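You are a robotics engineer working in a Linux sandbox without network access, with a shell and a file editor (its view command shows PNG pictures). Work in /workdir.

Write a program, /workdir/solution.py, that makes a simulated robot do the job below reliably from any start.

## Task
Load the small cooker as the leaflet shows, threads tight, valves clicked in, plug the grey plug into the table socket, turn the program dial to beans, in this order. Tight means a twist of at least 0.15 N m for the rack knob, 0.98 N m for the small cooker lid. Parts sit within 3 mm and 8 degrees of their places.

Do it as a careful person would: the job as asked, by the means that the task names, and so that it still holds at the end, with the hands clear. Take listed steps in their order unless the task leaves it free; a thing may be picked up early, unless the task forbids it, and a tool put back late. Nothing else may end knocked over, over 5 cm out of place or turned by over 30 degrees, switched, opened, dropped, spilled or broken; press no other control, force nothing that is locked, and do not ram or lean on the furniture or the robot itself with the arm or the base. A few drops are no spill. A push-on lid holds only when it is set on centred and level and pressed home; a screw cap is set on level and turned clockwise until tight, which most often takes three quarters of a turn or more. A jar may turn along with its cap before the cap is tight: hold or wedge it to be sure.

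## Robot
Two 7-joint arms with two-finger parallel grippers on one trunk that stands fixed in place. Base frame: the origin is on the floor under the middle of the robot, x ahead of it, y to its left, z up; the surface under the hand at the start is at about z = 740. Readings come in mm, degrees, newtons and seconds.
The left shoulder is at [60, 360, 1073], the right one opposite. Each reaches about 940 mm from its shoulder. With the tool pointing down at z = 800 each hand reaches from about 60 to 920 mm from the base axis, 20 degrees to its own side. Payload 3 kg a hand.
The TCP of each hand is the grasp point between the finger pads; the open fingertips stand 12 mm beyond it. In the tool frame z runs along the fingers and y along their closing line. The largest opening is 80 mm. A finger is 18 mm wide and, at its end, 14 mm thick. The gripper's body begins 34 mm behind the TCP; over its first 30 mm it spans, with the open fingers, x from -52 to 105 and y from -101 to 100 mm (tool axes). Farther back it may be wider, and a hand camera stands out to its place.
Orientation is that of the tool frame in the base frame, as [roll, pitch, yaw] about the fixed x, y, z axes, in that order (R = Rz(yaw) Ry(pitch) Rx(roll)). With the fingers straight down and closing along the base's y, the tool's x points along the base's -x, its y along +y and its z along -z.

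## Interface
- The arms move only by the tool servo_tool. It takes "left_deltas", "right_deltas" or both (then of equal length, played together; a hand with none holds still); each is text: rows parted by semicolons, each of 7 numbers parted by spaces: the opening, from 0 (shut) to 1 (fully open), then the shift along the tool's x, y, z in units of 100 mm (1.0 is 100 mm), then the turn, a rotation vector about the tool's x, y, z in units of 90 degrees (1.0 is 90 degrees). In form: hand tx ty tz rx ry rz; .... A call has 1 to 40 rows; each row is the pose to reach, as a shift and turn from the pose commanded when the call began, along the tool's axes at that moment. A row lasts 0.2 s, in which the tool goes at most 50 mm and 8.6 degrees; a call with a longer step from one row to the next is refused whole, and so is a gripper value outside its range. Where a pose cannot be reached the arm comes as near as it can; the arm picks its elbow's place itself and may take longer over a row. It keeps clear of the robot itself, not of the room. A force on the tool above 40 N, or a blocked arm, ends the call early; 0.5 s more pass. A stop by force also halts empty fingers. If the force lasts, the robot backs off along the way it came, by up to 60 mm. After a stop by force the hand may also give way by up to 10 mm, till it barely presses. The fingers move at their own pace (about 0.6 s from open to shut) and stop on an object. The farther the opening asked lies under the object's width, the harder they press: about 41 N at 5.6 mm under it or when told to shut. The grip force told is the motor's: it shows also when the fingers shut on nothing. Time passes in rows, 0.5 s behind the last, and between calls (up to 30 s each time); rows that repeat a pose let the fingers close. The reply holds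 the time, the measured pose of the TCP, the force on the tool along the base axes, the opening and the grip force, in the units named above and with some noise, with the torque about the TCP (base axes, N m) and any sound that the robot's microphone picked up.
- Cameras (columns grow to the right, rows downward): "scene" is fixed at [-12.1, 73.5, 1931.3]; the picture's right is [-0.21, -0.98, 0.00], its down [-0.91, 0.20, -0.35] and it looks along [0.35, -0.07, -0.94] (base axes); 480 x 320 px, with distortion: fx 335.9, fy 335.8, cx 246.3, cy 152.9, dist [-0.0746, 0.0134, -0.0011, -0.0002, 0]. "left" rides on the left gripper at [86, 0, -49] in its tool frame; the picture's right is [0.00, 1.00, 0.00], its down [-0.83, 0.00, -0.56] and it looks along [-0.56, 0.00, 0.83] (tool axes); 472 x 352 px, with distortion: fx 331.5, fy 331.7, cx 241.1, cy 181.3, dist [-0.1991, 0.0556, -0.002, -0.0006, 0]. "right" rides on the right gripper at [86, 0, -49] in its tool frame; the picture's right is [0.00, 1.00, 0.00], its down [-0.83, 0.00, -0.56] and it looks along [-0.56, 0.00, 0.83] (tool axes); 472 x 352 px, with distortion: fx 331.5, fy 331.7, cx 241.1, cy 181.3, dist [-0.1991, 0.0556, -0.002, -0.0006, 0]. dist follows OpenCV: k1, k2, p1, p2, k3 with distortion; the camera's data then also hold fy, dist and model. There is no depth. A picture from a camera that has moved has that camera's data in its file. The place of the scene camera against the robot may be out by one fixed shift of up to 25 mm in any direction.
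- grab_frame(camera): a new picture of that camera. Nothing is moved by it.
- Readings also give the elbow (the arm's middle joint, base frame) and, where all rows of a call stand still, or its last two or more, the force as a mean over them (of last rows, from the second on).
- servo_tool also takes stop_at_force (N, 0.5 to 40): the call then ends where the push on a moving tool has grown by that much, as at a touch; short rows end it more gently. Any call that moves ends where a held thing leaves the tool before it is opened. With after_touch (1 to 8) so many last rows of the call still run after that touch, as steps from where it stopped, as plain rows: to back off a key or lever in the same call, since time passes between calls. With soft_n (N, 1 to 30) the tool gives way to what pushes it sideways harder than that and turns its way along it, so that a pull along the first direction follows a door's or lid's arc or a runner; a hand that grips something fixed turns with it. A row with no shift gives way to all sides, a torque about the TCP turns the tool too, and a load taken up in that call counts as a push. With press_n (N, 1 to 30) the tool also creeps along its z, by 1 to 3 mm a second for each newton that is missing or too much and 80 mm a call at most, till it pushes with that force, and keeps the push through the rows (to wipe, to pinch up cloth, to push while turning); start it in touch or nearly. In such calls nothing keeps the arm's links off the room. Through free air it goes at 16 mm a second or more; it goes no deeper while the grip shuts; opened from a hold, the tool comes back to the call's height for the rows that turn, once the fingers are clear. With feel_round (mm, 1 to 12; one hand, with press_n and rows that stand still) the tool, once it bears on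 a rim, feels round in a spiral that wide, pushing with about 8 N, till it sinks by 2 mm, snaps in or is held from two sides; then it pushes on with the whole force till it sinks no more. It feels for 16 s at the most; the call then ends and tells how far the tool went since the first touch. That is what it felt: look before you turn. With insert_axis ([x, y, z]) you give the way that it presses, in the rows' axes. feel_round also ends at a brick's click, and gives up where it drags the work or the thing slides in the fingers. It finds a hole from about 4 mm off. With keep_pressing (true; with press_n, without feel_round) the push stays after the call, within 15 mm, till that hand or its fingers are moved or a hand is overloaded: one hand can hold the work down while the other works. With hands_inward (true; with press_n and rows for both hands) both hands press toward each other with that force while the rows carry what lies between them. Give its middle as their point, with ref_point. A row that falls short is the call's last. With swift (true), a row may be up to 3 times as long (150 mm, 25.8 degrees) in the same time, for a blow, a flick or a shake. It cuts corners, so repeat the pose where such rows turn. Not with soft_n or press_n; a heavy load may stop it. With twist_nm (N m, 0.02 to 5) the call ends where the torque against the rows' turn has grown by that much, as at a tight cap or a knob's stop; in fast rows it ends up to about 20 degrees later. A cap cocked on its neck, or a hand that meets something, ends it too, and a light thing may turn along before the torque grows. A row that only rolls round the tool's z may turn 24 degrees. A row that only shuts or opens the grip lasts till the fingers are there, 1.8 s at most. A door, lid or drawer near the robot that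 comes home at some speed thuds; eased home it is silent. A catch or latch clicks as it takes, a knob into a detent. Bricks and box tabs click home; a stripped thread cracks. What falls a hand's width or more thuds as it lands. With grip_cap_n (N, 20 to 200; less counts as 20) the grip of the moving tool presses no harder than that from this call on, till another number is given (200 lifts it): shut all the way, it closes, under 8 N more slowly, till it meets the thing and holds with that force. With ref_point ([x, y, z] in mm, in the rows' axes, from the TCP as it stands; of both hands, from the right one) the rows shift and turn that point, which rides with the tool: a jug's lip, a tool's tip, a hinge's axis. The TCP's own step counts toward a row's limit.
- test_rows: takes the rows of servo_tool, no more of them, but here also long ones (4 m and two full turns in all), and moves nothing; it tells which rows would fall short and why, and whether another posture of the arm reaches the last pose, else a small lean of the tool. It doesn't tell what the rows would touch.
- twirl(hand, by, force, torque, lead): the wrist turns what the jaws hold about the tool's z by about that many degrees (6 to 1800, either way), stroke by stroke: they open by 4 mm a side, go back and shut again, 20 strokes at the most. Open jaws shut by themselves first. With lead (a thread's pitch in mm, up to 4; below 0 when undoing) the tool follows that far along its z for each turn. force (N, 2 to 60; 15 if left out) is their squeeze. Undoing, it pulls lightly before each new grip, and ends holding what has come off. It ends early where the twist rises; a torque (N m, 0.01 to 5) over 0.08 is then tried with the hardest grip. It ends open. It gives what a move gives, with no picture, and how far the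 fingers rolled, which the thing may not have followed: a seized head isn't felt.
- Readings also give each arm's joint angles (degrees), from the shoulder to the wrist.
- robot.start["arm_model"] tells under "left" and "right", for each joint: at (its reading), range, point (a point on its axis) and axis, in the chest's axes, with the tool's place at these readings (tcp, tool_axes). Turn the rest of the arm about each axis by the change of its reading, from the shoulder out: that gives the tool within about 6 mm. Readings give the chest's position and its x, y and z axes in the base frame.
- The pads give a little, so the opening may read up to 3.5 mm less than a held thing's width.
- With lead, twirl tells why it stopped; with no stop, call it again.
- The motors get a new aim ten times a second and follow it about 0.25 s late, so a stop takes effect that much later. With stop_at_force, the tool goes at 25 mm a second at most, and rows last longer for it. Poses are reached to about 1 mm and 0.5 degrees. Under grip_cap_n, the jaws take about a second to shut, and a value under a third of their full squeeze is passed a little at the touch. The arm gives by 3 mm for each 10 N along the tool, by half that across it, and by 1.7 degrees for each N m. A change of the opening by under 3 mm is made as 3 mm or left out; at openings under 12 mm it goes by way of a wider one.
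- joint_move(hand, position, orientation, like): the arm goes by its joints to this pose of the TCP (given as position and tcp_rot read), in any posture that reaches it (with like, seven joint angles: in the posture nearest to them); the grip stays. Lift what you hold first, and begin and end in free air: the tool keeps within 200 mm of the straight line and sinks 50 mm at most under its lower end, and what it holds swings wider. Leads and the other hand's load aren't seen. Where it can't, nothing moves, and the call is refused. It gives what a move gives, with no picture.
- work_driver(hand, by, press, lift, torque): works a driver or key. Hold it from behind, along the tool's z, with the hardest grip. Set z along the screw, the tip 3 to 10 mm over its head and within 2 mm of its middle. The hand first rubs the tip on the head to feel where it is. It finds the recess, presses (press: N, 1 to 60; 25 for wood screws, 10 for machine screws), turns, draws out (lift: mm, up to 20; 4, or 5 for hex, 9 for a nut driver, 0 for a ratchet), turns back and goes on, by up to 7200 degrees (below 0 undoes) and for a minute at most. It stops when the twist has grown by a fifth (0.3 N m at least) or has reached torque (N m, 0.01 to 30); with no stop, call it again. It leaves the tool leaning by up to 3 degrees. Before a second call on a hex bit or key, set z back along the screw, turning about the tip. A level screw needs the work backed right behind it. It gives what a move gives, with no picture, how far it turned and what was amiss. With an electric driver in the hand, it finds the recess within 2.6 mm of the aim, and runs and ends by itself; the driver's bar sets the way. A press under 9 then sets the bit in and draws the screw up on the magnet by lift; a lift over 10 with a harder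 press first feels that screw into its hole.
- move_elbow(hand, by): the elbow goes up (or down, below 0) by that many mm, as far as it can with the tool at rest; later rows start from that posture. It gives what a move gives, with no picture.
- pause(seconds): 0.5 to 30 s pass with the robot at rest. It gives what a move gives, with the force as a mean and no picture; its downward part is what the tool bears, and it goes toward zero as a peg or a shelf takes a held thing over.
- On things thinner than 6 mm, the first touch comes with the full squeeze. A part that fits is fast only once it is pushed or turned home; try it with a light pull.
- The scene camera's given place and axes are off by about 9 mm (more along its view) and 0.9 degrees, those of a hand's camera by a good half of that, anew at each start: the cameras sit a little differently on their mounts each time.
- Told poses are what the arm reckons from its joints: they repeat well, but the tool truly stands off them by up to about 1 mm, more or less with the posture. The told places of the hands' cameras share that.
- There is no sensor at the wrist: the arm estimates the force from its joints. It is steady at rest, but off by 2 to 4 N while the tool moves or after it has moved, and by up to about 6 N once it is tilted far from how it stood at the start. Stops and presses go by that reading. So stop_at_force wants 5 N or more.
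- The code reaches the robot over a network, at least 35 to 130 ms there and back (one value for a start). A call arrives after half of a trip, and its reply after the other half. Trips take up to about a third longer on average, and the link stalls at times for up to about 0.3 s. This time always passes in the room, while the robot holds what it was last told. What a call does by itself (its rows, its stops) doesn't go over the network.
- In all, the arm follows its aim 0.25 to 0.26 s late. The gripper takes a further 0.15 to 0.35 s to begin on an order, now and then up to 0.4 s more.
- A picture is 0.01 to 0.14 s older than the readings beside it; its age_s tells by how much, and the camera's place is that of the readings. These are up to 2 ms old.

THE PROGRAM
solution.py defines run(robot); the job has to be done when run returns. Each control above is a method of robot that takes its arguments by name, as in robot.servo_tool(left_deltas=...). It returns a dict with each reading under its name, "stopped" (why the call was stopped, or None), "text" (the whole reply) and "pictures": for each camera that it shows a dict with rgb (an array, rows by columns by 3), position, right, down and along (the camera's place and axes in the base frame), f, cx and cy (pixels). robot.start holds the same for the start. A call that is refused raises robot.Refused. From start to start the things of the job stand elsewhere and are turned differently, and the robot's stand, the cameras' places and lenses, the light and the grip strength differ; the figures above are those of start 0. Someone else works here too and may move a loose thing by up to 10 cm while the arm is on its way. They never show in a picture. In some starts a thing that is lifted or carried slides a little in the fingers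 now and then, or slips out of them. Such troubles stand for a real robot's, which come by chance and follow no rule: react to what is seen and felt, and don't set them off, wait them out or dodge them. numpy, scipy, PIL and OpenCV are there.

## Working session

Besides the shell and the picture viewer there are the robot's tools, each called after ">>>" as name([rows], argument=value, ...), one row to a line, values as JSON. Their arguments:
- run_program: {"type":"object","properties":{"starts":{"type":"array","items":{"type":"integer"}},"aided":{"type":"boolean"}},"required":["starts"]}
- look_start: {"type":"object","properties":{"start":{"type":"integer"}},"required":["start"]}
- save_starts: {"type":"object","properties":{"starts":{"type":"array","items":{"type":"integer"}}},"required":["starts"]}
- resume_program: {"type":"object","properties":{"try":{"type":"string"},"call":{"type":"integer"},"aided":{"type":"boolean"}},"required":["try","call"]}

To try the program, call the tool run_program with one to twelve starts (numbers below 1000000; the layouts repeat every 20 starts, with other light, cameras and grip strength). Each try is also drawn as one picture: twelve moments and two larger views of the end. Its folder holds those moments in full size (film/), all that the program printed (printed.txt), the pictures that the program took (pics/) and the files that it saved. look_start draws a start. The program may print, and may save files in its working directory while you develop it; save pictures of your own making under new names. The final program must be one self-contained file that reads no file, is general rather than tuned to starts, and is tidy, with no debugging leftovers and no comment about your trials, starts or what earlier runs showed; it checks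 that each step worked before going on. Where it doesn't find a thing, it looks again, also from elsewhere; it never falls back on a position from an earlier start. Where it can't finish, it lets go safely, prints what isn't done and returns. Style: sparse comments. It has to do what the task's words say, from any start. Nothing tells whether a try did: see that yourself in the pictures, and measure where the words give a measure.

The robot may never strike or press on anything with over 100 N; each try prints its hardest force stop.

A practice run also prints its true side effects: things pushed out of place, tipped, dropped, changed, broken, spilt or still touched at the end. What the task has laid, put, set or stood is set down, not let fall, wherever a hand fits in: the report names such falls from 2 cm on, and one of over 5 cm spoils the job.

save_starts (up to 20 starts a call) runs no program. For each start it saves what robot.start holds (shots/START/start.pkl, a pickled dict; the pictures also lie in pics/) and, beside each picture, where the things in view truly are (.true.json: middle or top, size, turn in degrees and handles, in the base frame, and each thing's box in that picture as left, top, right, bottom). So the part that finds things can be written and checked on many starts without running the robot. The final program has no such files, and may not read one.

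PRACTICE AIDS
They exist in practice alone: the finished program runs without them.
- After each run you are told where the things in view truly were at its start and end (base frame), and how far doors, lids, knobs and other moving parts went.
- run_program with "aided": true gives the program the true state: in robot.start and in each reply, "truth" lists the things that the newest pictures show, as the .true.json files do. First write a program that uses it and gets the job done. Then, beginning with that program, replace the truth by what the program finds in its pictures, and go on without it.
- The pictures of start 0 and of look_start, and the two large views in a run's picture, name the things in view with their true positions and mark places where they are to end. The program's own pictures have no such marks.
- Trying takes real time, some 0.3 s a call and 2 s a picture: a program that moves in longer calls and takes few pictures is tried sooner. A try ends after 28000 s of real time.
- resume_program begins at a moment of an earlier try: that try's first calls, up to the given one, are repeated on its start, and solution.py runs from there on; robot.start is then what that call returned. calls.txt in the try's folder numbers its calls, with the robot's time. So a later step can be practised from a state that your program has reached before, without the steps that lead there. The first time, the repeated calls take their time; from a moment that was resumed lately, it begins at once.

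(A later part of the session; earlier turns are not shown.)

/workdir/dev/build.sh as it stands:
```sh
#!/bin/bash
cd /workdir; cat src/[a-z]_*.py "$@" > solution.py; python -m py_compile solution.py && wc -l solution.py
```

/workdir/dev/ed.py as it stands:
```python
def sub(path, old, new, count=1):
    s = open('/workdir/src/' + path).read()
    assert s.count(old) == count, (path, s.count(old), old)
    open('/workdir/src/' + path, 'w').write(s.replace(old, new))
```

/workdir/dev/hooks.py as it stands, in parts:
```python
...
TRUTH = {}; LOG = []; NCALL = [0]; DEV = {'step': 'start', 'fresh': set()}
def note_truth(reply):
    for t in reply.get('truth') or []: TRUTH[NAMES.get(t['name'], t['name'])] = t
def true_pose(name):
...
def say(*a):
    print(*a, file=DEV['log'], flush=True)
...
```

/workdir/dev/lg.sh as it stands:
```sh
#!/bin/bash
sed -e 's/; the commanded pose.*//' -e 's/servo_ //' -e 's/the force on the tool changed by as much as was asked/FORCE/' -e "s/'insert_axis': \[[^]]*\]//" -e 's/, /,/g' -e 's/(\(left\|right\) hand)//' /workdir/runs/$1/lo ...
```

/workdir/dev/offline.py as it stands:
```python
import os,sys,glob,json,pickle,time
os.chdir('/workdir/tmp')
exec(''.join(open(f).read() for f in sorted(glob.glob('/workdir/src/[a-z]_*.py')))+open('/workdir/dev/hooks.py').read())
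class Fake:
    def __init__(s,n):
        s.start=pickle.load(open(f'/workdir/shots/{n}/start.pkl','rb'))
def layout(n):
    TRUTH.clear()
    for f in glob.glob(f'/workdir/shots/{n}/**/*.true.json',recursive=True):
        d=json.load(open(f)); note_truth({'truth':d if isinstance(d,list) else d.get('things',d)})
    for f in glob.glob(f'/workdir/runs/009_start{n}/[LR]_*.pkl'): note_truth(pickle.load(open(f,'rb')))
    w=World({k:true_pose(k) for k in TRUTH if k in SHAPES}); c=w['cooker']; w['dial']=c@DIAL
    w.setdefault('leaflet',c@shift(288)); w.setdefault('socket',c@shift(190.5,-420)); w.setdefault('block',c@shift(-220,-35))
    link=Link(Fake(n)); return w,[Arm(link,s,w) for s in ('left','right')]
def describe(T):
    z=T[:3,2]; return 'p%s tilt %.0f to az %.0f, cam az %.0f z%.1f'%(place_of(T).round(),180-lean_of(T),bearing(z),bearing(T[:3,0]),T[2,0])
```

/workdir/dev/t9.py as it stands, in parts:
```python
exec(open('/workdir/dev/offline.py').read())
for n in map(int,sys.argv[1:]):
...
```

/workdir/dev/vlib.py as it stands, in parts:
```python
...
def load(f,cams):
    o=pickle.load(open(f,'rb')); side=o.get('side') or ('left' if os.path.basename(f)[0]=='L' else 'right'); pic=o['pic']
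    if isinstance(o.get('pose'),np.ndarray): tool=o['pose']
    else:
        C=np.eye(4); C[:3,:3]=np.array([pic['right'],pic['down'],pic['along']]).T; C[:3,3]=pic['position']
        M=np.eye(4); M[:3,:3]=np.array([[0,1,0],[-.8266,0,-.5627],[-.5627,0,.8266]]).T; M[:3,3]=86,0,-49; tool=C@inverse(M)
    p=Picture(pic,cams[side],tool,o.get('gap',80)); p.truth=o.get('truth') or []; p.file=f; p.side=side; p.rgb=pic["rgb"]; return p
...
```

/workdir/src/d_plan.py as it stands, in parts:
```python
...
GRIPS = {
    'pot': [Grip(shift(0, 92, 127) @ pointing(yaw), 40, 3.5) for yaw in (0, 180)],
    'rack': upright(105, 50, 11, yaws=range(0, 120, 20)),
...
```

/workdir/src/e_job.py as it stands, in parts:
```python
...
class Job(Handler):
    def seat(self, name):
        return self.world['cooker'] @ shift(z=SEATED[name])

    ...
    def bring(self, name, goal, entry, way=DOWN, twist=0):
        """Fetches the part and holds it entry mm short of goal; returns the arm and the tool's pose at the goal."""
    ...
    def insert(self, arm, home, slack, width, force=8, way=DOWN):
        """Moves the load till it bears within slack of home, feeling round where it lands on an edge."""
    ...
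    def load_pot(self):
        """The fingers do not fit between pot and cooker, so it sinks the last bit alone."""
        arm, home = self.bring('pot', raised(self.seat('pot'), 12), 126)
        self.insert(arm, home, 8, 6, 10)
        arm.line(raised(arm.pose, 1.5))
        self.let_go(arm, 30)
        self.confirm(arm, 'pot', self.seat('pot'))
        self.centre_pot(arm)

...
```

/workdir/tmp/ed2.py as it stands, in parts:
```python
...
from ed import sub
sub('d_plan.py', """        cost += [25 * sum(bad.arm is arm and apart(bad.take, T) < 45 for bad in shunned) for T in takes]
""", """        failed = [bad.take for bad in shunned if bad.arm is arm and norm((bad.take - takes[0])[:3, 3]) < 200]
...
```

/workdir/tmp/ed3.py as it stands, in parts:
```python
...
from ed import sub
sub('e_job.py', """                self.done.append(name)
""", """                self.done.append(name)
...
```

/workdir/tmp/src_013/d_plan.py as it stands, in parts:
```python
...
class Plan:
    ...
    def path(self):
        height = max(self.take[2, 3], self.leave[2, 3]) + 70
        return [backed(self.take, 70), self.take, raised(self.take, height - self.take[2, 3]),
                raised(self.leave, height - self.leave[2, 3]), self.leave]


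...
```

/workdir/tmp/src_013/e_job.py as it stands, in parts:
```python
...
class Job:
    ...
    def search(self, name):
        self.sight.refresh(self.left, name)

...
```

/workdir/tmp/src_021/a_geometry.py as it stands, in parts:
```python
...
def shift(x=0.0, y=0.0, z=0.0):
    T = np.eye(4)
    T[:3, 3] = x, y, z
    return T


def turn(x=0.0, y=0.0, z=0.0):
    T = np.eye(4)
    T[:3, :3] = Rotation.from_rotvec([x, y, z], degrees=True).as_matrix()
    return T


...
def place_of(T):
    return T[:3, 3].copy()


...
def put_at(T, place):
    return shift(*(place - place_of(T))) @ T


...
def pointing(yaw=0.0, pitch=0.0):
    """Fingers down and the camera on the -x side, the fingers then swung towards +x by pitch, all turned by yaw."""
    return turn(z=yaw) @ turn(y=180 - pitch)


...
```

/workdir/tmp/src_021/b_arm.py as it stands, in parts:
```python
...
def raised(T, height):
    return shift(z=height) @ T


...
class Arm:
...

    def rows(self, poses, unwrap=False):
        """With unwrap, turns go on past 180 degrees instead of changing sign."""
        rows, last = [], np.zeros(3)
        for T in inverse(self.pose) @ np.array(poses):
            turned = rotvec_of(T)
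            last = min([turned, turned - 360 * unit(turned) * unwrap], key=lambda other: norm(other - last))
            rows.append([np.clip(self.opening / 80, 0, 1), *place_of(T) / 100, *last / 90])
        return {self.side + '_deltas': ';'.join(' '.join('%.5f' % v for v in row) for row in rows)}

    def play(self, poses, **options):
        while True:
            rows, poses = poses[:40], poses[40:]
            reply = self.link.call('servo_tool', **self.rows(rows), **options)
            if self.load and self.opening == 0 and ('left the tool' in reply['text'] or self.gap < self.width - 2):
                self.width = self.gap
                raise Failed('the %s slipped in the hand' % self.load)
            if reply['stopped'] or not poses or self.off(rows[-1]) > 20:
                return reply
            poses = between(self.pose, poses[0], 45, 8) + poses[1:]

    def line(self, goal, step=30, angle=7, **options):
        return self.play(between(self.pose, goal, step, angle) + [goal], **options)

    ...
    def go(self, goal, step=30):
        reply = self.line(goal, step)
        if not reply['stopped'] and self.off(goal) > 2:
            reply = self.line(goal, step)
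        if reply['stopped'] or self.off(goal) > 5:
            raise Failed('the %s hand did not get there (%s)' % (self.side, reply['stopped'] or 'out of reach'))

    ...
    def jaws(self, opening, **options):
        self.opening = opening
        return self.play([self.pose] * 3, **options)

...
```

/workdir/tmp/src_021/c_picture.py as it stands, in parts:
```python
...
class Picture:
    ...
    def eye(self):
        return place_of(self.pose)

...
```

```bash
cd /workdir; for r in runs/02[012]_start*; do echo "== $r"; dev/lg.sh $(basename $r) 200 | awk '/STEP pot/{p=1} /STEP rack/{p=0} p' | grep -A3 "grip_cap_n" | head -4 | sed -e 's/q\[.*\]//' | cut -c1-150; done 2>/dev/null | head -130
```

```text
== runs/020_start57
#56 t104 l {'grip_cap_n': 200} p[719.3,294.0,866.7] r[179.8,-0.1,85.6] F[-3.0,-0.9,0.1] M[-0.13,-0.29,-0.2] gap 2.8  
#57 t106 l  p[720.0,293.8,926.4] r[179.8,0.1,85.5] F[-3.0,-1.8,-5.3] M[0.25,-0.72,-0.22] gap 2.8  
#59 t109 l  p[634.8,25.1,1091.6] r[-179.8,0.2,89.5] F[-3.3,-1.9,-4.0] M[0.28,-0.64,-0.21] gap 2.8  
#60 t110 l  p[633.6,25.4,1088.7] r[-179.8,-0.2,90.1] F[-2.3,-1.6,-3.4] M[0.29,-0.48,-0.2] gap 2.8  
== runs/020_start59
#56 t105 l {'grip_cap_n': 200} p[718.2,312.1,867.8] r[-179.8,-0.3,105.7] F[-0.1,-0.2,1.3] M[-0.2,-0.02,0.19] gap 4.1  
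#57 t107 l  p[718.0,313.2,927.4] r[179.9,-0.1,105.3] F[-0.8,0.2,-5.7] M[0.0,-0.57,-0.01] gap 4.1  
#59 t110 l  p[678.6,49.4,1092.0] r[-179.9,-0.1,105.0] F[-0.9,0.4,-4.6] M[-0.1,-0.58,-0.1] gap 4.1  
#60 t111 l  p[676.8,49.8,1090.8] r[-180.0,-0.1,105.0] F[-0.1,1.4,-4.4] M[-0.1,-0.38,-0.09] gap 4.1  
== runs/020_start60
#56 t103 l {'grip_cap_n': 200} p[668.0,297.0,867.3] r[180.0,0.4,89.0] F[-0.5,0.1,2.5] M[0.41,0.16,0.45] gap 2.8  
#57 t105 l  p[667.8,296.5,927.0] r[179.6,0.2,88.9] F[-0.8,0.2,-3.5] M[0.12,-0.47,0.34] gap 2.8  
#59 t108 l  p[581.5,27.7,1091.7] r[-179.7,0.4,89.6] F[-0.9,0.4,-2.6] M[-0.05,-0.55,0.38] gap 2.8  
#60 t110 l  p[580.9,28.1,1090.2] r[180.0,0.4,90.1] F[-0.7,0.4,-2.4] M[-0.02,-0.52,0.49] gap 2.8  
== runs/020_start66
#56 t103 l {'grip_cap_n': 200} p[691.2,268.5,866.8] r[-180.0,-0.2,104.4] F[-1.1,0.0,-0.2] M[0.03,0.05,0.25] gap 3.4  
#57 t105 l  p[691.0,269.0,927.0] r[179.4,0.1,104.4] F[-0.8,1.2,-4.3] M[0.06,-0.44,-0.02] gap 3.4  
#59 t109 l  p[630.3,-0.7,1089.4] r[-179.7,-0.6,104.9] F[-0.9,0.9,-5.3] M[0.14,-0.55,0.0] gap 3.4  
#60 t110 l  p[629.1,0.7,1090.2] r[-179.8,0.1,105.4] F[-1.1,0.3,-4.8] M[0.12,-0.48,0.14] gap 3.4  
== runs/020_start67
#57 t109 l {'grip_cap_n': 200} p[722.0,340.7,868.1] r[-179.8,0.4,166.5] F[0.4,-3.3,2.1] M[0.46,-0.22,0.15] gap 3.0  
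#58 t111 l  p[722.2,341.5,926.9] r[179.6,-0.4,166.3] F[-0.4,-0.4,-9.8] M[1.13,0.07,-0.09] gap 8.9  
#60 t115 l  p[613.3,66.6,1095.0] r[-179.3,1.1,164.8] F[-0.1,0.0,-4.2] M[0.46,-0.27,0.04] gap 3.0  
#61 t116 l  p[615.1,65.2,1090.4] r[-179.8,0.1,165.3] F[0.0,-0.6,-4.8] M[0.55,-0.36,0.07] gap 3.0  
== runs/020_start68
#57 t106 l {'grip_cap_n': 200} p[652.4,283.2,866.5] r[180.0,0.0,103.3] F[0.8,-0.3,-2.8] M[0.43,0.18,0.34] gap 2.8  
#58 t108 l  p[652.7,282.8,927.3] r[179.7,0.0,103.1] F[-2.2,-1.3,-9.0] M[0.26,-0.58,0.11] gap 2.8  
#60 t112 l  p[580.5,0.1,1089.1] r[-179.8,-0.3,104.8] F[0.2,0.6,-6.7] M[0.07,-0.47,-0.06] gap 2.8  
#61 t113 l  p[579.5,1.0,1090.2] r[-179.8,0.3,105.4] F[-1.0,0.2,-7.3] M[0.17,-0.61,-0.01] gap 2.8  
== runs/020_start69
#56 t105 l {'grip_cap_n': 200} p[630.8,286.4,866.4] r[-179.8,0.3,144.0] F[0.5,-0.7,0.9] M[0.08,0.05,0.3] gap 4.2  
#57 t107 l  p[631.0,286.4,926.7] r[179.7,0.1,143.7] F[0.3,-0.5,-3.7] M[0.55,-0.02,-0.04] gap 4.2  
#59 t111 l  p[537.9,7.6,1091.7] r[-179.6,0.3,150.4] F[0.4,0.0,-3.7] M[0.43,-0.1,0.16] gap 4.2  
#60 t112 l  p[536.8,6.8,1088.8] r[180.0,0.6,149.9] F[-0.4,0.9,-3.4] M[0.26,-0.24,0.03] gap 4.2  
== runs/020_start70
#56 t105 l {'grip_cap_n': 200} p[755.9,305.2,866.8] r[-179.9,-0.2,141.9] F[0.1,1.9,0.7] M[-0.1,-0.01,-0.28] gap 3.8  
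#57 t107 l  p[755.9,305.3,927.4] r[179.6,0.0,142.2] F[2.0,-0.3,-4.1] M[0.35,-0.18,-0.1] gap 3.8  
#59 t111 l  p[635.4,7.2,1091.4] r[-179.4,-0.3,149.7] F[1.3,0.9,-4.4] M[0.37,-0.03,-0.08] gap 3.8  
#60 t112 l  p[635.2,6.8,1089.6] r[179.8,-0.3,150.2] F[1.1,1.5,-5.1] M[0.35,-0.18,-0.09] gap 3.8  
== runs/020_start71
#56 t110 l {'grip_cap_n': 200} p[692.9,324.9,867.9] r[180.0,-0.2,150.2] F[1.8,-1.3,1.1] M[-0.02,0.13,0.15] gap 2.9  
#57 t112 l  p[692.2,325.2,927.1] r[178.7,-1.1,149.8] F[-0.5,2.0,-11.6] M[0.88,0.1,-0.32] gap 7.4  
#59 t115 l  p[588.4,61.1,1098.8] r[-178.8,0.6,149.7] F[0.8,0.0,-5.0] M[0.27,-0.47,0.04] gap 2.9  
#60 t116 l  p[588.3,56.8,1091.1] r[-179.8,0.0,150.2] F[-0.1,0.8,-5.9] M[0.33,-0.26,0.12] gap 2.9  
== runs/020_start72
#57 t108 l {'grip_cap_n': 200} p[758.0,383.5,867.1] r[-180.0,-0.2,168.9] F[1.8,0.1,2.1] M[-0.04,0.34,0.04] gap 2.9  
#58 t110 l  p[757.7,384.2,926.9] r[178.8,-0.6,169.0] F[1.1,2.8,-8.1] M[0.91,0.45,-0.04] gap 6.1  
#60 t114 l  p[661.7,118.5,1094.3] r[-179.0,0.2,164.6] F[2.0,0.6,-4.2] M[0.46,0.11,0.02] gap 2.8  
#61 t115 l  p[663.4,115.0,1090.7] r[179.9,0.0,164.6] F[2.0,1.7,-3.6] M[0.36,-0.02,-0.02] gap 2.8  
== runs/021_start73
== runs/021_start74
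== runs/021_start75
== runs/021_start76
== runs/022_start77
#56 t104 l {'grip_cap_n': 200} p[714.4,325.4,866.9] r[-180.0,-0.1,105.1] F[-1.9,3.3,3.7] M[-0.72,-0.19,-0.06] gap 2.9  
#57 t106 l  p[715.3,325.7,927.4] r[179.8,0.2,105.1] F[-0.2,3.2,-5.0] M[-0.19,-0.47,-0.04] gap 2.9  
#59 t109 l  p[630.1,47.7,1089.6] r[-179.7,-0.1,104.8] F[-0.6,0.7,-4.1] M[0.13,-0.55,0.08] gap 2.9  
#60 t110 l  p[630.0,49.0,1064.4] r[-179.9,-0.5,104.9] F[0.8,1.5,-5.9] M[-0.12,-0.42,0.08] gap 2.9  
== runs/022_start78
#61 t110 l {'grip_cap_n': 200} p[732.8,269.8,867.3] r[-179.9,-0.2,108.9] F[-3.6,-0.5,0.3] M[0.32,-0.21,-0.13] gap 3.2  
#62 t113 l  p[715.5,279.2,929.3] r[179.8,0.0,109.0] F[-1.7,-0.5,-5.2] M[0.34,-0.58,-0.13] gap 3.5  
#64 t116 l  p[629.4,0.7,1089.9] r[-179.7,-0.2,105.1] F[-0.8,-1.0,-5.3] M[0.34,-0.57,-0.06] gap 3.5  
#65 t118 l  p[628.9,-0.1,1065.5] r[180.0,-0.3,105.0] F[-1.2,0.0,-4.3] M[0.36,-0.65,-0.12] gap 3.5  
== runs/022_start79
#56 t103 l {'grip_cap_n': 200} p[719.2,322.8,866.6] r[180.0,0.2,111.4] F[-2.7,-1.6,0.3] M[-0.02,-0.17,0.28] gap 2.8  
#57 t104 l  p[719.7,322.9,926.9] r[179.8,0.1,111.4] F[-1.1,-1.6,-6.1] M[0.26,-0.43,0.2] gap 2.8  
#59 t108 l  p[679.8,50.5,1090.7] r[-179.6,0.4,104.6] F[0.0,-0.9,-4.1] M[0.2,-0.45,0.2] gap 2.8  
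#60 t109 l  p[679.5,51.0,1089.0] r[179.9,0.0,105.1] F[0.1,-0.7,-4.4] M[0.03,-0.23,0.23] gap 2.8  
== runs/022_start80
#58 t109 l {'grip_cap_n': 200} p[665.3,317.3,867.4] r[-180.0,0.0,104.3] F[0.3,-2.0,1.0] M[0.04,0.09,0.38] gap 3.6  
#59 t111 l  p[666.5,318.0,929.6] r[-179.9,0.1,104.1] F[1.7,0.0,2.1] M[-0.05,0.13,0.12] gap 9.6  
#61 t115 l  p[577.9,45.0,1095.1] r[-179.6,0.1,104.9] F[2.7,-3.3,10.9] M[0.04,0.55,0.13] gap 4.1  
#62 t116 l  p[579.5,48.0,1092.0] r[179.9,0.2,105.3] F[3.9,-5.4,12.8] M[0.13,0.38,0.2] gap 4.3  
== runs/022_start81
#54 t104 l {'grip_cap_n': 200} p[709.7,260.0,866.8] r[-179.9,-0.5,102.8] F[0.2,0.3,1.6] M[-0.02,0.25,-0.33] gap 4.3  
#55 t106 l  p[709.7,259.4,927.1] r[179.5,-0.4,103.1] F[-0.7,-0.9,-4.9] M[0.25,-0.43,-0.19] gap 4.3  
#57 t109 l  p[630.3,1.4,1090.7] r[-179.6,-0.4,104.9] F[0.8,-1.0,-5.6] M[0.34,-0.39,0.0] gap 3.9  
#58 t110 l  p[629.0,0.1,1090.5] r[-179.7,-0.6,105.4] F[-0.5,0.1,-3.8] M[0.29,-0.4,-0.08] gap 3.9  
== runs/022_start82
#56 t105 l {'grip_cap_n': 200} p[725.2,270.4,867.2] r[-180.0,0.2,151.2] F[1.5,-1.8,-1.0] M[0.34,0.27,-0.02] gap 2.8  
#57 t107 l  p[725.6,270.4,927.7] r[179.7,0.0,151.8] F[0.6,0.0,-4.1] M[0.47,0.04,-0.08] gap 2.8  
#59 t110 l  p[635.5,6.2,1091.5] r[-179.6,0.4,149.4] F[0.8,2.3,-5.4] M[0.21,-0.13,-0.14] gap 2.8  
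#60 t111 l  p[636.2,5.4,1089.6] r[179.8,-0.1,149.9] F[0.6,0.0,-4.5] M[0.43,-0.15,-0.08] gap 2.8  
== runs/022_start83
#57 t105 l {'grip_cap_n': 200} p[592.9,265.5,867.4] r[-180.0,0.1,164.9] F[0.5,0.6,-0.3] M[-0.24,-0.04,0.31] gap 3.2  
#58 t108 l  p[593.0,265.8,926.9] r[179.6,0.2,165.0] F[-0.3,1.3,-5.5] M[0.31,-0.27,0.13] gap 3.2  
#60 t111 l  p[514.1,-35.0,1092.1] r[-179.7,0.1,165.3] F[-1.2,0.5,-5.3] M[0.29,-0.53,0.21] gap 3.2  
#61 t112 l  p[513.4,-35.7,1090.6] r[180.0,0.0,164.8] F[-0.5,0.9,-4.8] M[0.24,-0.31,0.22] gap 3.2  
== runs/022_start84
#57 t105 l {'grip_cap_n': 200} p[698.3,271.0,867.0] r[-180.0,0.0,106.6] F[-0.5,-1.2,1.1] M[0.36,0.18,0.07] gap 3.3  
#58 t107 l  p[698.8,271.3,927.0] r[179.7,0.1,106.5] F[-0.7,1.9,-3.6] M[0.02,-0.37,-0.02] gap 3.3  
#60 t111 l  p[628.5,-1.0,1089.4] r[-179.5,-0.1,104.6] F[0.5,-0.2,-4.9] M[0.25,-0.27,0.0] gap 3.3  
#61 t112 l  p[628.4,0.3,1090.0] r[179.7,-0.2,105.1] F[0.7,0.7,-5.4] M[0.11,-0.28,0.0] gap 3.3  
```

```bash
cd /workdir; ls dev; ls runs | sed 's/_start.*//' | uniq -c
```

```text
build.sh
crop.py
drop.py
e1.py
e2.py
e3.py
e4.py
e5.py
e6.py
e7.py
e8.py
ed.py
fit0.py
hooks.py
inject.py
kin.py
kin2.py
lg.sh
lib0.py
lib1.py
mont.py
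offline.py
ov.py
p1.py
s1.py
t1.py
t10.py
t11.py
t12.py
t13.py
t14.py
t15.py
t16.py
t2.py
t20.py
t21.py
t22.py
t3.py
t30.py
t31.py
t32.py
t33.py
t34.py
t4.py
t5.py
t6.py
t7.py
t8.py
t9.py
tr.py
v1.py
v10.py
v2.py
v3.py
v4.py
v5.py
v6.py
v7.py
v8.py
v9.py
vis0.py
vlib.py
x1.py
x2.py
      1 002
      1 003
      1 004
      1 005
      1 006
      1 007
      1 008
      8 009
      5 010
      8 011
     10 012
     10 013
      2 014
     10 015
     10 016
     10 017
      1 018
      1 019
     10 020
      4 021
      8 022
```

```bash
cd /workdir; cp -r src tmp/src_022; cat > dev/x3.py <<'EOF'

def run(robot):
    DEV['log'] = open('log.txt', 'w'); DEV['t0'] = time.time()
    job = Job(robot); arm = job.arms[0]; world = job.world
    note_truth(robot.start)
    def truth():
        r = robot.grab_frame(camera='scene'); note_truth(r); t = TRUTH['pot']
        say('   TRUE pot', t['centre'], t.get('foot_top_z'), 'tilt', t.get('tilt'))
    for name in ('cooker', 'pot', 'leaflet'):
        if name in TRUTH: world[name] = true_pose(name)
    world.pop('leaflet', None)
    for depth in (127, 124, 121, 118, 115, 130, 133, 136):
        truth()
        pot = put_at(np.eye(4), place_of(true_pose('pot')))
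        take = pot @ turn(z=0) @ shift(0, 92, depth) @ pointing(0)
        say('DEPTH', depth)
        arm.opening = 40
        if depth == 127: arm.bring(raised(take, 100), [take])
        arm.go(raised(take, 40)); arm.go(take, 10)
        arm.jaws(0)
        arm.line(raised(take, 60), 15); truth()
        arm.line(raised(take, 200), 45); arm.line(shift(-45, 45, 0) @ raised(take, 200), 45); arm.line(raised(take, 200), 45); truth() if depth < 130 else None
        arm.line(raised(take, 40), 30); arm.line(raised(take, 1), 4)
        arm.jaws(40); arm.line(raised(take, 60), 30)
    truth()
EOF
dev/build.sh dev/hooks.py dev/x3.py; python - <<'EOF'
import json
for n in range(20):
    t = json.load(open(f'/workdir/shots/{n}/pics/000_scene.true.json')) if False else None
EOF
grep -n "small inner pot" truth_all.txt | head -20
```

```text
2163 solution.py
2:    small inner pot [577.0, 296.0, 810.0] [200.0, 200.0, 140.0] -80.0 0  
18:    small inner pot [620.0, 240.0, 810.0] [200.0, 200.0, 140.0] -93.0 0  
35:    small inner pot [680.0, 189.0, 810.0] [200.0, 200.0, 140.0] -93.0 0  
51:    small inner pot [569.0, 177.0, 810.0] [200.0, 200.0, 140.0] -92.0 0  
68:    small inner pot [611.0, 245.0, 810.0] [200.0, 200.0, 140.0] -87.0 0  
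85:    small inner pot [752.0, 249.0, 810.0] [200.0, 200.0, 140.0] -88.0 0  
101:    small inner pot [603.0, 246.0, 810.0] [200.0, 200.0, 140.0] -90.0 0  
118:    small inner pot [698.0, 252.0, 810.0] [200.0, 200.0, 140.0] -94.0 0  
134:    small inner pot [562.0, 262.0, 810.0] [200.0, 200.0, 140.0] -103.0 0  
151:    small inner pot [576.0, 211.0, 810.0] [200.0, 200.0, 140.0] 0.0 0  
167:    small inner pot [701.0, 232.0, 810.0] [200.0, 200.0, 140.0] -89.0 0  
182:    small inner pot [645.0, 245.0, 810.0] [200.0, 200.0, 140.0] -92.0 0  
199:    small inner pot [740.0, 294.0, 810.0] [200.0, 200.0, 140.0] -96.0 0  
215:    small inner pot [629.0, 237.0, 810.0] [200.0, 200.0, 140.0] -90.0 0  
231:    small inner pot [572.0, 186.0, 810.0] [200.0, 200.0, 140.0] -93.0 0  
246:    small inner pot [636.0, 247.0, 810.0] [200.0, 200.0, 140.0] -93.0 0  
263:    small inner pot [685.0, 215.0, 810.0] [200.0, 200.0, 140.0] -95.0 0  
280:    small inner pot [625.0, 302.0, 810.0] [200.0, 200.0, 140.0] -102.0 0  
296:    small inner pot [646.0, 239.0, 810.0] [200.0, 200.0, 140.0] -85.0 0  
313:    small inner pot [632.0, 288.0, 810.0] [200.0, 200.0, 140.0] -93.0 0  
```

>>> run_program(starts=[3], aided=true)

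```text
start 3: the program ran to its end; ended at 153 s after 112 calls; force stops 1, the hardest at 40 N; side effects: none; picture: runs/023_start3/film.png
truly, at the start (base frame, mm): small inner pot middle [569.0, 177.0, 810.0], turned -92.0 degrees; pan rack middle [345.0, 138.0, 796.0], turned 83.0 degrees; bean pan middle [644.0, 431.0, 761.0], turned 59.0 degrees; rice pan middle [339.0, 321.0, 761.0], turned 88.0 degrees; drip cup middle [332.0, -34.0, 761.0], turned 170.0 degrees; rice spoon middle [325.0, -646.0, 747.0], turned -96.0 degrees; rack knob middle [213.0, -151.0, 751.0], turned 106.0 degrees; small cooker lid middle [345.0, -439.0, 786.0], turned -54.0 degrees; steam valve middle [338.0, -178.0, 752.0], turned -167.0 degrees; grey plug middle [585.0, -544.0, 752.0], turned -90.0 degrees; table socket middle [692.0, -544.0, 787.0], turned -90.0 degrees; program dial middle [363.0, -124.0, 827.0], turned to 0.0 degrees (shut 0.0, open 210.0); small cooker cord middle [577.0, -374.0, 748.0]; small cooker middle [488.0, -126.0, 832.0], turned -90.0 degrees; leaflet middle [778.0, -124.0, 1033.0], turned -90.0 degrees; pin block middle [270.0, -159.0, 748.0], turned -90.0 degrees
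truly, at the end (base frame, mm): small inner pot middle [560.0, 183.0, 810.0], turned -99.0 degrees; pan rack middle [345.0, 138.0, 796.0], turned 83.0 degrees; bean pan middle [644.0, 431.0, 761.0], turned 59.0 degrees; rice pan middle [339.0, 321.0, 761.0], turned 88.0 degrees; drip cup middle [332.0, -34.0, 761.0], turned 170.0 degrees; rice spoon middle [325.0, -646.0, 747.0], turned -96.0 degrees; rack knob middle [213.0, -151.0, 751.0], turned 106.0 degrees; small cooker lid middle [345.0, -439.0, 786.0], turned -54.0 degrees; steam valve middle [338.0, -178.0, 752.0], turned -167.0 degrees; grey plug middle [585.0, -544.0, 752.0], turned -90.0 degrees; table socket middle [692.0, -544.0, 787.0], turned -90.0 degrees; program dial middle [363.0, -124.0, 827.0], turned to 0.0 degrees (shut 0.0, open 210.0); small cooker cord middle [577.0, -374.0, 748.0]; leaflet middle [778.0, -124.0, 1033.0], turned -90.0 degrees; small cooker middle [488.0, -126.0, 832.0], turned -90.0 degrees
truly, parts that move: program dial turns from 0 (shut) to 210 (open) degrees: 0 at the start, 0 to 0 on the way, 0 at the end
```

```bash
cd /workdir; dev/lg.sh 023_start3 200 | sed -e 's/q\[.*\]//' | awk '/DEPTH/{n=0} {n++} /DEPTH|TRUE|stopped/ || (n>=4 && n<=11)' | cut -c1-150
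```

```text
   TRUE pot [569.0,177.0,810.0] [740.0,880.0] tilt 0
DEPTH 127
#4 t6 l  p[568.1,268.8,867.2] r[179.9,0.0,-179.9] F[0.1,0.6,-0.9] M[-0.13,0.08,-0.03] gap 40.0  
#5 t8 l  p[568.1,268.7,867.3] r[-179.9,-0.1,179.7] F[-1.0,1.4,-0.9] M[-0.14,-0.07,-0.09] gap 4.1  
#6 t9 l  p[569.2,269.5,926.8] r[179.7,0.1,-179.9] F[0.9,0.9,-3.7] M[0.38,0.11,-0.17] gap 4.1  
   TRUE pot [567.0,180.0,868.0] [797.0,940.0] tilt 1
#7 t11 l  p[569.0,270.3,1066.6] r[-179.6,0.1,180.0] F[-0.7,0.5,-5.0] M[0.34,-0.08,0.1] gap 4.1  
#8 t13 l  p[524.7,312.7,1067.5] r[180.0,0.0,-180.0] F[-0.4,1.3,-5.7] M[0.22,-0.1,-0.05] gap 4.1  
#9 t15 l  p[568.4,270.6,1067.3] r[180.0,0.0,-180.0] F[-0.8,0.3,-5.9] M[0.4,-0.15,-0.03] gap 4.1  
   TRUE pot [566.0,180.0,1009.0] [938.0,1080.0] tilt 1
   TRUE pot [567.0,178.0,810.0] [740.0,880.0] tilt 0
DEPTH 124
#16 t27 l  p[566.9,269.8,863.8] r[179.8,0.0,179.8] F[0.2,1.3,-0.9] M[-0.2,-0.04,-0.16] gap 3.5  
#17 t29 l  p[567.3,270.3,924.4] r[179.6,0.2,-179.6] F[-1.8,-0.3,-5.6] M[0.47,-0.22,-0.01] gap 3.5  
   TRUE pot [564.0,180.0,869.0] [797.0,941.0] tilt 1
#18 t30 l  p[567.7,270.4,1063.6] r[-179.7,0.0,-179.8] F[-1.4,0.8,-4.9] M[0.38,-0.16,-0.04] gap 3.5  
#19 t32 l  p[522.2,315.3,1064.1] r[-179.9,-0.2,179.7] F[-0.5,-0.7,-6.4] M[0.6,-0.1,0.04] gap 3.5  
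#20 t34 l  p[567.3,269.8,1064.1] r[179.9,-0.1,179.8] F[0.3,0.5,-6.1] M[0.32,-0.03,-0.07] gap 3.5  
   TRUE pot [563.0,180.0,1009.0] [937.0,1081.0] tilt 1
#21 t36 l  p[566.6,270.8,904.1] r[179.8,0.1,-179.7] F[0.3,0.2,-5.4] M[0.4,0.09,0.02] gap 3.5  
   TRUE pot [563.0,179.0,810.0] [740.0,880.0] tilt 0
DEPTH 121
#27 t46 l  p[562.9,270.6,860.9] r[179.9,-0.1,179.8] F[-0.1,0.1,-0.8] M[0.04,-0.11,0.02] gap 2.9  
#28 t48 l  p[562.7,271.4,921.2] r[179.9,0.2,-179.8] F[-0.3,1.4,-4.7] M[0.24,-0.03,-0.04] gap 2.9  
   TRUE pot [560.0,181.0,870.0] [799.0,941.0] tilt 0
#29 t50 l  p[563.2,271.9,1060.7] r[-179.9,0.0,-179.8] F[-0.6,0.0,-6.1] M[0.42,-0.13,-0.06] gap 2.9  
#30 t51 l  p[518.3,315.4,1060.5] r[-180.0,0.1,179.6] F[-0.2,-0.5,-5.3] M[0.43,-0.13,-0.11] gap 2.9  
#31 t52 l  p[563.3,270.7,1061.4] r[-179.8,-0.2,-179.9] F[-0.9,0.6,-5.2] M[0.3,-0.08,0.02] gap 2.9  
   TRUE pot [559.0,180.0,1010.0] [940.0,1081.0] tilt 0
#32 t54 l  p[562.8,272.4,901.0] r[-179.9,0.0,-179.8] F[0.6,0.7,-5.6] M[0.41,0.04,0.0] gap 2.9  
   TRUE pot [560.0,181.0,810.0] [740.0,880.0] tilt 0
DEPTH 118
#38 t64 l  p[560.2,272.9,857.6] r[179.9,0.0,179.9] F[-0.4,0.5,1.9] M[-0.16,-0.08,0.03] gap 2.9  
#39 t66 l  p[560.3,273.1,918.9] r[-179.9,0.2,-180.0] F[0.1,0.9,-5.3] M[0.28,-0.09,-0.09] gap 2.9  
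   TRUE pot [560.0,182.0,871.0] [800.0,942.0] tilt 0
#40 t68 l  p[559.2,273.3,1057.3] r[-180.0,0.2,-179.9] F[-0.7,-0.4,-4.8] M[0.42,-0.06,-0.1] gap 2.9  
#41 t70 l  p[515.6,318.1,1058.3] r[-179.8,-0.3,-179.9] F[-0.4,0.9,-5.6] M[0.48,-0.07,-0.1] gap 2.9  
#42 t72 l  p[560.3,272.1,1057.8] r[-179.9,-0.1,-179.9] F[-0.7,0.6,-5.9] M[0.44,-0.09,-0.11] gap 2.9  
   TRUE pot [560.0,182.0,1010.0] [939.0,1081.0] tilt 0
#43 t74 l  p[559.6,274.7,897.5] r[179.9,0.0,-179.9] F[-1.4,0.6,-4.5] M[0.4,-0.23,-0.02] gap 2.9  
   TRUE pot [559.0,182.0,810.0] [740.0,880.0] tilt 0
DEPTH 115
#49 t84 l  p[559.9,273.5,854.8] r[179.9,-0.4,179.8] F[-0.8,0.4,1.1] M[-0.17,-0.08,-0.03] gap 2.9  
#50 t86 l  p[558.8,273.6,915.5] r[179.9,0.3,179.7] F[-0.6,0.6,-4.3] M[0.34,-0.02,-0.12] gap 2.9  
   TRUE pot [559.0,183.0,870.0] [799.0,942.0] tilt 1
#51 t87 l  p[558.3,274.8,1054.2] r[-180.0,0.0,-179.8] F[-0.8,0.0,-6.2] M[0.43,-0.02,0.1] gap 2.9  
#52 t88 l  p[514.6,318.1,1055.6] r[-180.0,-0.1,-179.8] F[-0.2,0.4,-4.7] M[0.39,0.03,0.08] gap 2.9  
#53 t90 l  p[558.6,273.8,1054.5] r[179.9,0.0,179.8] F[0.1,1.0,-4.7] M[0.28,0.07,-0.01] gap 2.9  
   TRUE pot [559.0,184.0,1009.0] [938.0,1081.0] tilt 1
#54 t92 l  p[559.1,274.2,895.3] r[179.9,0.0,179.8] F[-0.2,0.8,-5.5] M[0.36,-0.17,0.04] gap 2.9  
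   TRUE pot [560.0,184.0,810.0] [740.0,880.0] tilt 0
DEPTH 130
#60 t102 l  p[559.5,276.1,870.0] r[179.8,0.1,-179.6] F[0.0,0.4,0.1] M[-0.1,-0.04,0.02] gap 2.9  
#61 t104 l  p[559.8,276.7,930.5] r[-180.0,0.0,179.8] F[0.8,1.1,-6.1] M[0.21,0.08,-0.25] gap 2.9  
   TRUE pot [560.0,186.0,870.0] [799.0,941.0] tilt 0
#62 t105 l  p[560.0,275.7,1069.7] r[179.9,0.0,179.8] F[-0.7,0.0,-5.2] M[0.33,-0.1,-0.05] gap 2.9  
#63 t107 l  p[515.8,320.5,1069.5] r[-179.9,0.0,-179.7] F[0.0,0.6,-5.6] M[0.4,-0.27,-0.08] gap 2.9  
#64 t108 l  p[559.8,275.3,1070.2] r[179.9,-0.2,179.8] F[0.0,0.0,-5.0] M[0.4,0.06,-0.2] gap 2.9  
#65 t110 l  p[560.7,275.7,910.5] r[179.8,0.1,179.8] F[-1.0,1.5,-5.6] M[0.11,-0.18,0.04] gap 2.9  
#66 t113 l  p[559.4,275.9,871.0] r[-179.8,0.0,-179.6] F[-0.9,0.3,-5.3] M[0.37,-0.1,0.08] gap 2.9  
   TRUE pot [561.0,188.0,810.0] [740.0,880.0] tilt 0
DEPTH 133
#71 t121 l  p[561.2,279.7,873.2] r[180.0,-0.2,179.9] F[0.6,0.7,0.5] M[-0.03,-0.04,0.02] gap 9.6  
#72 t123 l  p[560.4,280.2,933.9] r[179.7,-0.2,179.8] F[-0.8,1.2,-3.8] M[0.04,-0.03,-0.2] gap 9.9  
   TRUE pot [560.0,221.0,839.0] [729.0,948.0] tilt 23
#73 t124 l  p[560.5,280.6,1072.0] r[179.8,0.3,-179.7] F[-0.5,0.9,-4.9] M[0.05,-0.01,0.01] gap 9.6  
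#74 t126 l  p[516.5,325.2,1072.3] r[-179.7,-0.3,-180.0] F[0.8,0.9,-4.8] M[0.17,0.05,0.02] gap 9.6  
#75 t127 l  p[560.3,279.3,1073.5] r[-179.7,0.3,-179.9] F[-1.1,0.1,-4.5] M[0.27,0.02,-0.02] gap 9.6  
#76 t129 l  p[561.5,281.6,912.7] r[-179.5,-0.1,179.6] F[0.5,1.7,-1.9] M[-0.2,-0.13,0.14] gap 9.6  
#77 t132 l  p[561.1,280.1,874.8] r[-180.0,-0.1,-179.9] F[-0.6,2.8,-0.8] M[-0.54,-0.1,0.04] gap 9.6  
   TRUE pot [560.0,186.0,810.0] [740.0,880.0] tilt 0
DEPTH 136
#82 t139 l  p[560.2,278.7,875.9] r[-180.0,0.0,-179.9] F[0.1,0.0,0.6] M[-0.07,0.06,0.08] gap 9.6  
#83 t140 l  p[559.6,278.1,936.5] r[179.9,0.0,-180.0] F[-0.2,0.7,-2.1] M[-0.13,0.07,-0.08] gap 9.6  
   TRUE pot [560.0,218.0,838.0] [729.0,947.0] tilt 23
#84 t142 l  p[560.9,277.8,1075.5] r[179.7,0.0,180.0] F[0.1,0.6,-4.4] M[-0.02,0.09,-0.03] gap 9.6  
#85 t143 l  p[514.5,323.2,1075.9] r[-179.7,0.0,179.9] F[-1.0,-0.5,-4.9] M[0.24,-0.25,-0.13] gap 9.6  
#86 t144 l  p[560.2,277.2,1076.0] r[-179.8,0.0,179.9] F[-0.6,1.8,-4.7] M[-0.11,-0.06,-0.08] gap 9.6  
#87 t146 l  p[559.6,279.5,946.4] r[179.9,0.0,180.0] F[-0.5,0.6,-4.1] M[0.04,-0.13,-0.02] gap 9.6  stops so far: 1,the hardest at 40 N | stopped in row
#88 t150 l  p[560.2,278.2,877.5] r[-179.6,0.0,179.9] F[-0.3,2.1,-0.6] M[-0.29,-0.06,0.09] gap 9.6  stops so far: 1,the hardest at 40 N
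   TRUE pot [560.0,183.0,810.0] [740.0,880.0] tilt 0
```

```bash
cd /workdir; python - <<'EOF'
import sys; sys.path.insert(0, '/workdir/dev')
from ed import sub
sub('d_plan.py', "shift(0, 92, 127)", "shift(0, 92, 122)")
sub('e_job.py', "raised(self.seat('pot'), 12), 126)", "raised(self.seat('pot'), 17), 121)")
sub('b_arm.py', """            if self.load and self.opening == 0 and ('left the tool' in reply['text'] or self.gap < self.width - 2):
                self.width = self.gap
""", """            if self.load and self.opening == 0 and ('left the tool' in reply['text'] or self.grip_changed()):
                self.width = self.gap
""")
sub('b_arm.py', """    def rows(self, poses, unwrap=False):
""", """    def grip_changed(self):
        \"\"\"The lid's handle pries the fingers apart as it is twisted; no other load should.\"\"\"
        change = self.gap - (self.width or self.gap)
        return change < -2 or change > 3 and self.load != 'lid'

    def rows(self, poses, unwrap=False):
""")
EOF
cat > dev/t35.py <<'EOF'
import re, sys, glob
for d in sorted(glob.glob('/workdir/runs/02[0-2]_start*')):
    step = None; width = None
    for l in open(d + '/log.txt'):
        if l.startswith('STEP'): step = l.split(' real')[0][5:]
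        m = re.search(r' gap ([\d.]+) ', l)
        if not m: continue
        g = float(m.group(1))
        if 'grip_cap_n' in l: width = g; continue
        if width and 2 < g - width < 10 and step not in ('lid', 'dial', 'centring', 'pot') and 'twirl' not in l and step != 'knob': print(d[-11:], step, width, l[:130].strip()); 
        if width and abs(g - width) > 2: width = None
EOF
python dev/t35.py | head -30; export OMP_NUM_THREADS=1 OPENBLAS_NUM_THREADS=1; dev/build.sh dev/hooks.py; cat dev/t9.py | head -40
```

```text
2143 solution.py
exec(open('/workdir/dev/offline.py').read())
for n in map(int,sys.argv[1:]):
    w,arms=layout(n); w['robot']=np.eye(4); c=w['cooker']; C=place_of(c); costs=[]; t0=time.time()
    outline=np.array([[-1,0,C[0]-310],[1,0,-C[0]-387],[0,1,-C[1]-592],[0,-1,C[1]-592]])
    lid=c@shift(z=186)@turn(z=-90); notes=[]
    goals={'pot':(c@shift(z=72),126),'rack':(c@shift(z=63)@turn(z=34),150),'bean pan':(c@shift(z=123),84),'rice pan':(c@shift(z=123),84),'knob':(c@shift(z=163),18),'lid':(lid@turn(z=36),22),'steam valve':(lid@STEAM_PIN@shift(z=-8),14),'float valve':(lid@FLOAT_SEAT@shift(z=-6.5),12),'drip cup':(c@CUP_HOLDER@shift(z=-20),28),'spoon':(c@SPOON_HOLDER@shift(z=-45),53),'plug':(w['socket']@shift(-3,0,35),26)}
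    class H(Handler):
        def __init__(s): s.world,s.arms,s.done,s.shunned=w,arms,[],[]; s.sight=s; s.outline=outline
        def move_aside(s,name,p): notes.append('     aside %s %s c%.0f %s -> %s'%(name,p.arm.side,p.cost,describe(p.take),place_of(p.leave).round())); w[name]=p.leave@inverse(p.grip.tool)
    h=H()
    for name,(g,entry) in goals.items():
        if name not in w: costs.append('?'); continue
        e=Errand(name,spins(name,g),GRIPS[name],entry+25,62*(name=='lid'))
        for _ in range(4):
            p=make_plan(w,arms,e)
            if p and p.cost<=32: break
            notes.append('   %s %s: %s'%(name,(place_of(w[name])-C)[:2].round(),p and '%s c%.1f  %s'%(p.arm.side,p.cost,describe(p.take))))
            if not h.make_room(e,p): notes.append('     NO ROOM'); break
        costs.append('%s%.0f'%(p.arm.side[0],p.cost) if p else 'NONE'); h.done.append(name)
        w[name]=lid if name=='lid' else g if name not in ('pot','rack','bean pan','rice pan') else c@shift(z=SEATED[name])
    print('start',n,C[:2],*costs,'%.0fs'%(time.time()-t0)); print(*notes,sep='\n',end='\n' if notes else '',flush=True)
```

```bash
cd /workdir; export OMP_NUM_THREADS=1 OPENBLAS_NUM_THREADS=1; sed -i "s/'pot':(c@shift(z=72),126)/'pot':(c@shift(z=77),121)/" dev/t9.py; (timeout 550 python dev/t9.py 0 1 2 3 4 5 6 7 8 9 > tmp/p0.txt 2>&1 &); timeout 550 python dev/t9.py 10 11 12 13 14 15 16 17 18 19 > tmp/p1.txt 2>&1; sleep 20; grep -h "^start\|NO ROOM\|pot" tmp/p0.txt tmp/p1.txt
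```

```text
start 0 [490.  26.] l8 r16 l8 l9 l4 l10 r6 ? r17 r19 r9 10s
start 1 [540. -24.] l8 l13 l9 l14 r12 r10 r15 l21 r18 r8 r7 27s
start 2 [590. -74.] l8 l12 l10 l14 r7 r7 r9 l18 r12 r6 r7 8s
start 3 [ 490. -124.] l9 r13 l11 r17 l11 l7 l7 l16 r25 r13 r7 17s
start 4 [540. -24.] l8 r15 l9 l17 l5 r10 r11 ? r9 r8 r7 8s
start 5 [640. -24.] l8 l10 l9 l12 l5 r4 r16 l12 r14 r8 r7 6s
start 6 [540. -24.] l8 l13 l9 l15 l5 r12 r6 ? r32 r10 r7 10s
start 7 [590. -24.] l8 l10 l9 l12 l6 r6 r4 ? r25 r10 r7 9s
start 8 [490. -24.] l8 r14 l9 l9 l5 l13 r5 l21 r23 l21 r8 13s
start 9 [490. -74.] l8 r14 l10 l11 l8 l6 r14 ? r14 r31 r7 8s
start 10 [590. -74.] l8 ? l10 l15 r6 r7 r9 ? r16 r7 r7 7s
start 11 [540. -24.] l8 r15 l9 l15 l5 r10 r6 l11 r9 r11 r7 11s
start 12 [640.  26.] l8 l10 l8 l10 l4 r4 l4 l10 r14 l14 r7 11s
start 13 [540. -24.] l8 l13 l9 l14 l6 r10 r14 ? r17 r9 r7 5s
start 14 [490. -74.] l8 r12 l11 l11 l6 r30 r9 l12 r16 r12 r7 16s
start 15 [540. -24.] l8 l12 l9 l16 l5 r10 r10 ? r12 l17 r7 12s
start 16 [ 590. -124.] l9 r10 l11 l16 l9 r6 r7 r17 r20 r5 r7 9s
start 17 [540.  26.] l8 r16 l8 l19 r8 l10 l6 ? r11 r15 r7 7s
start 18 [540. -24.] l8 l14 l9 l12 l8 r10 r7 ? r24 r9 r7 10s
start 19 [590.  26.] l8 l12 l8 l12 l5 r6 l8 l16 r12 r11 r7 9s
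```

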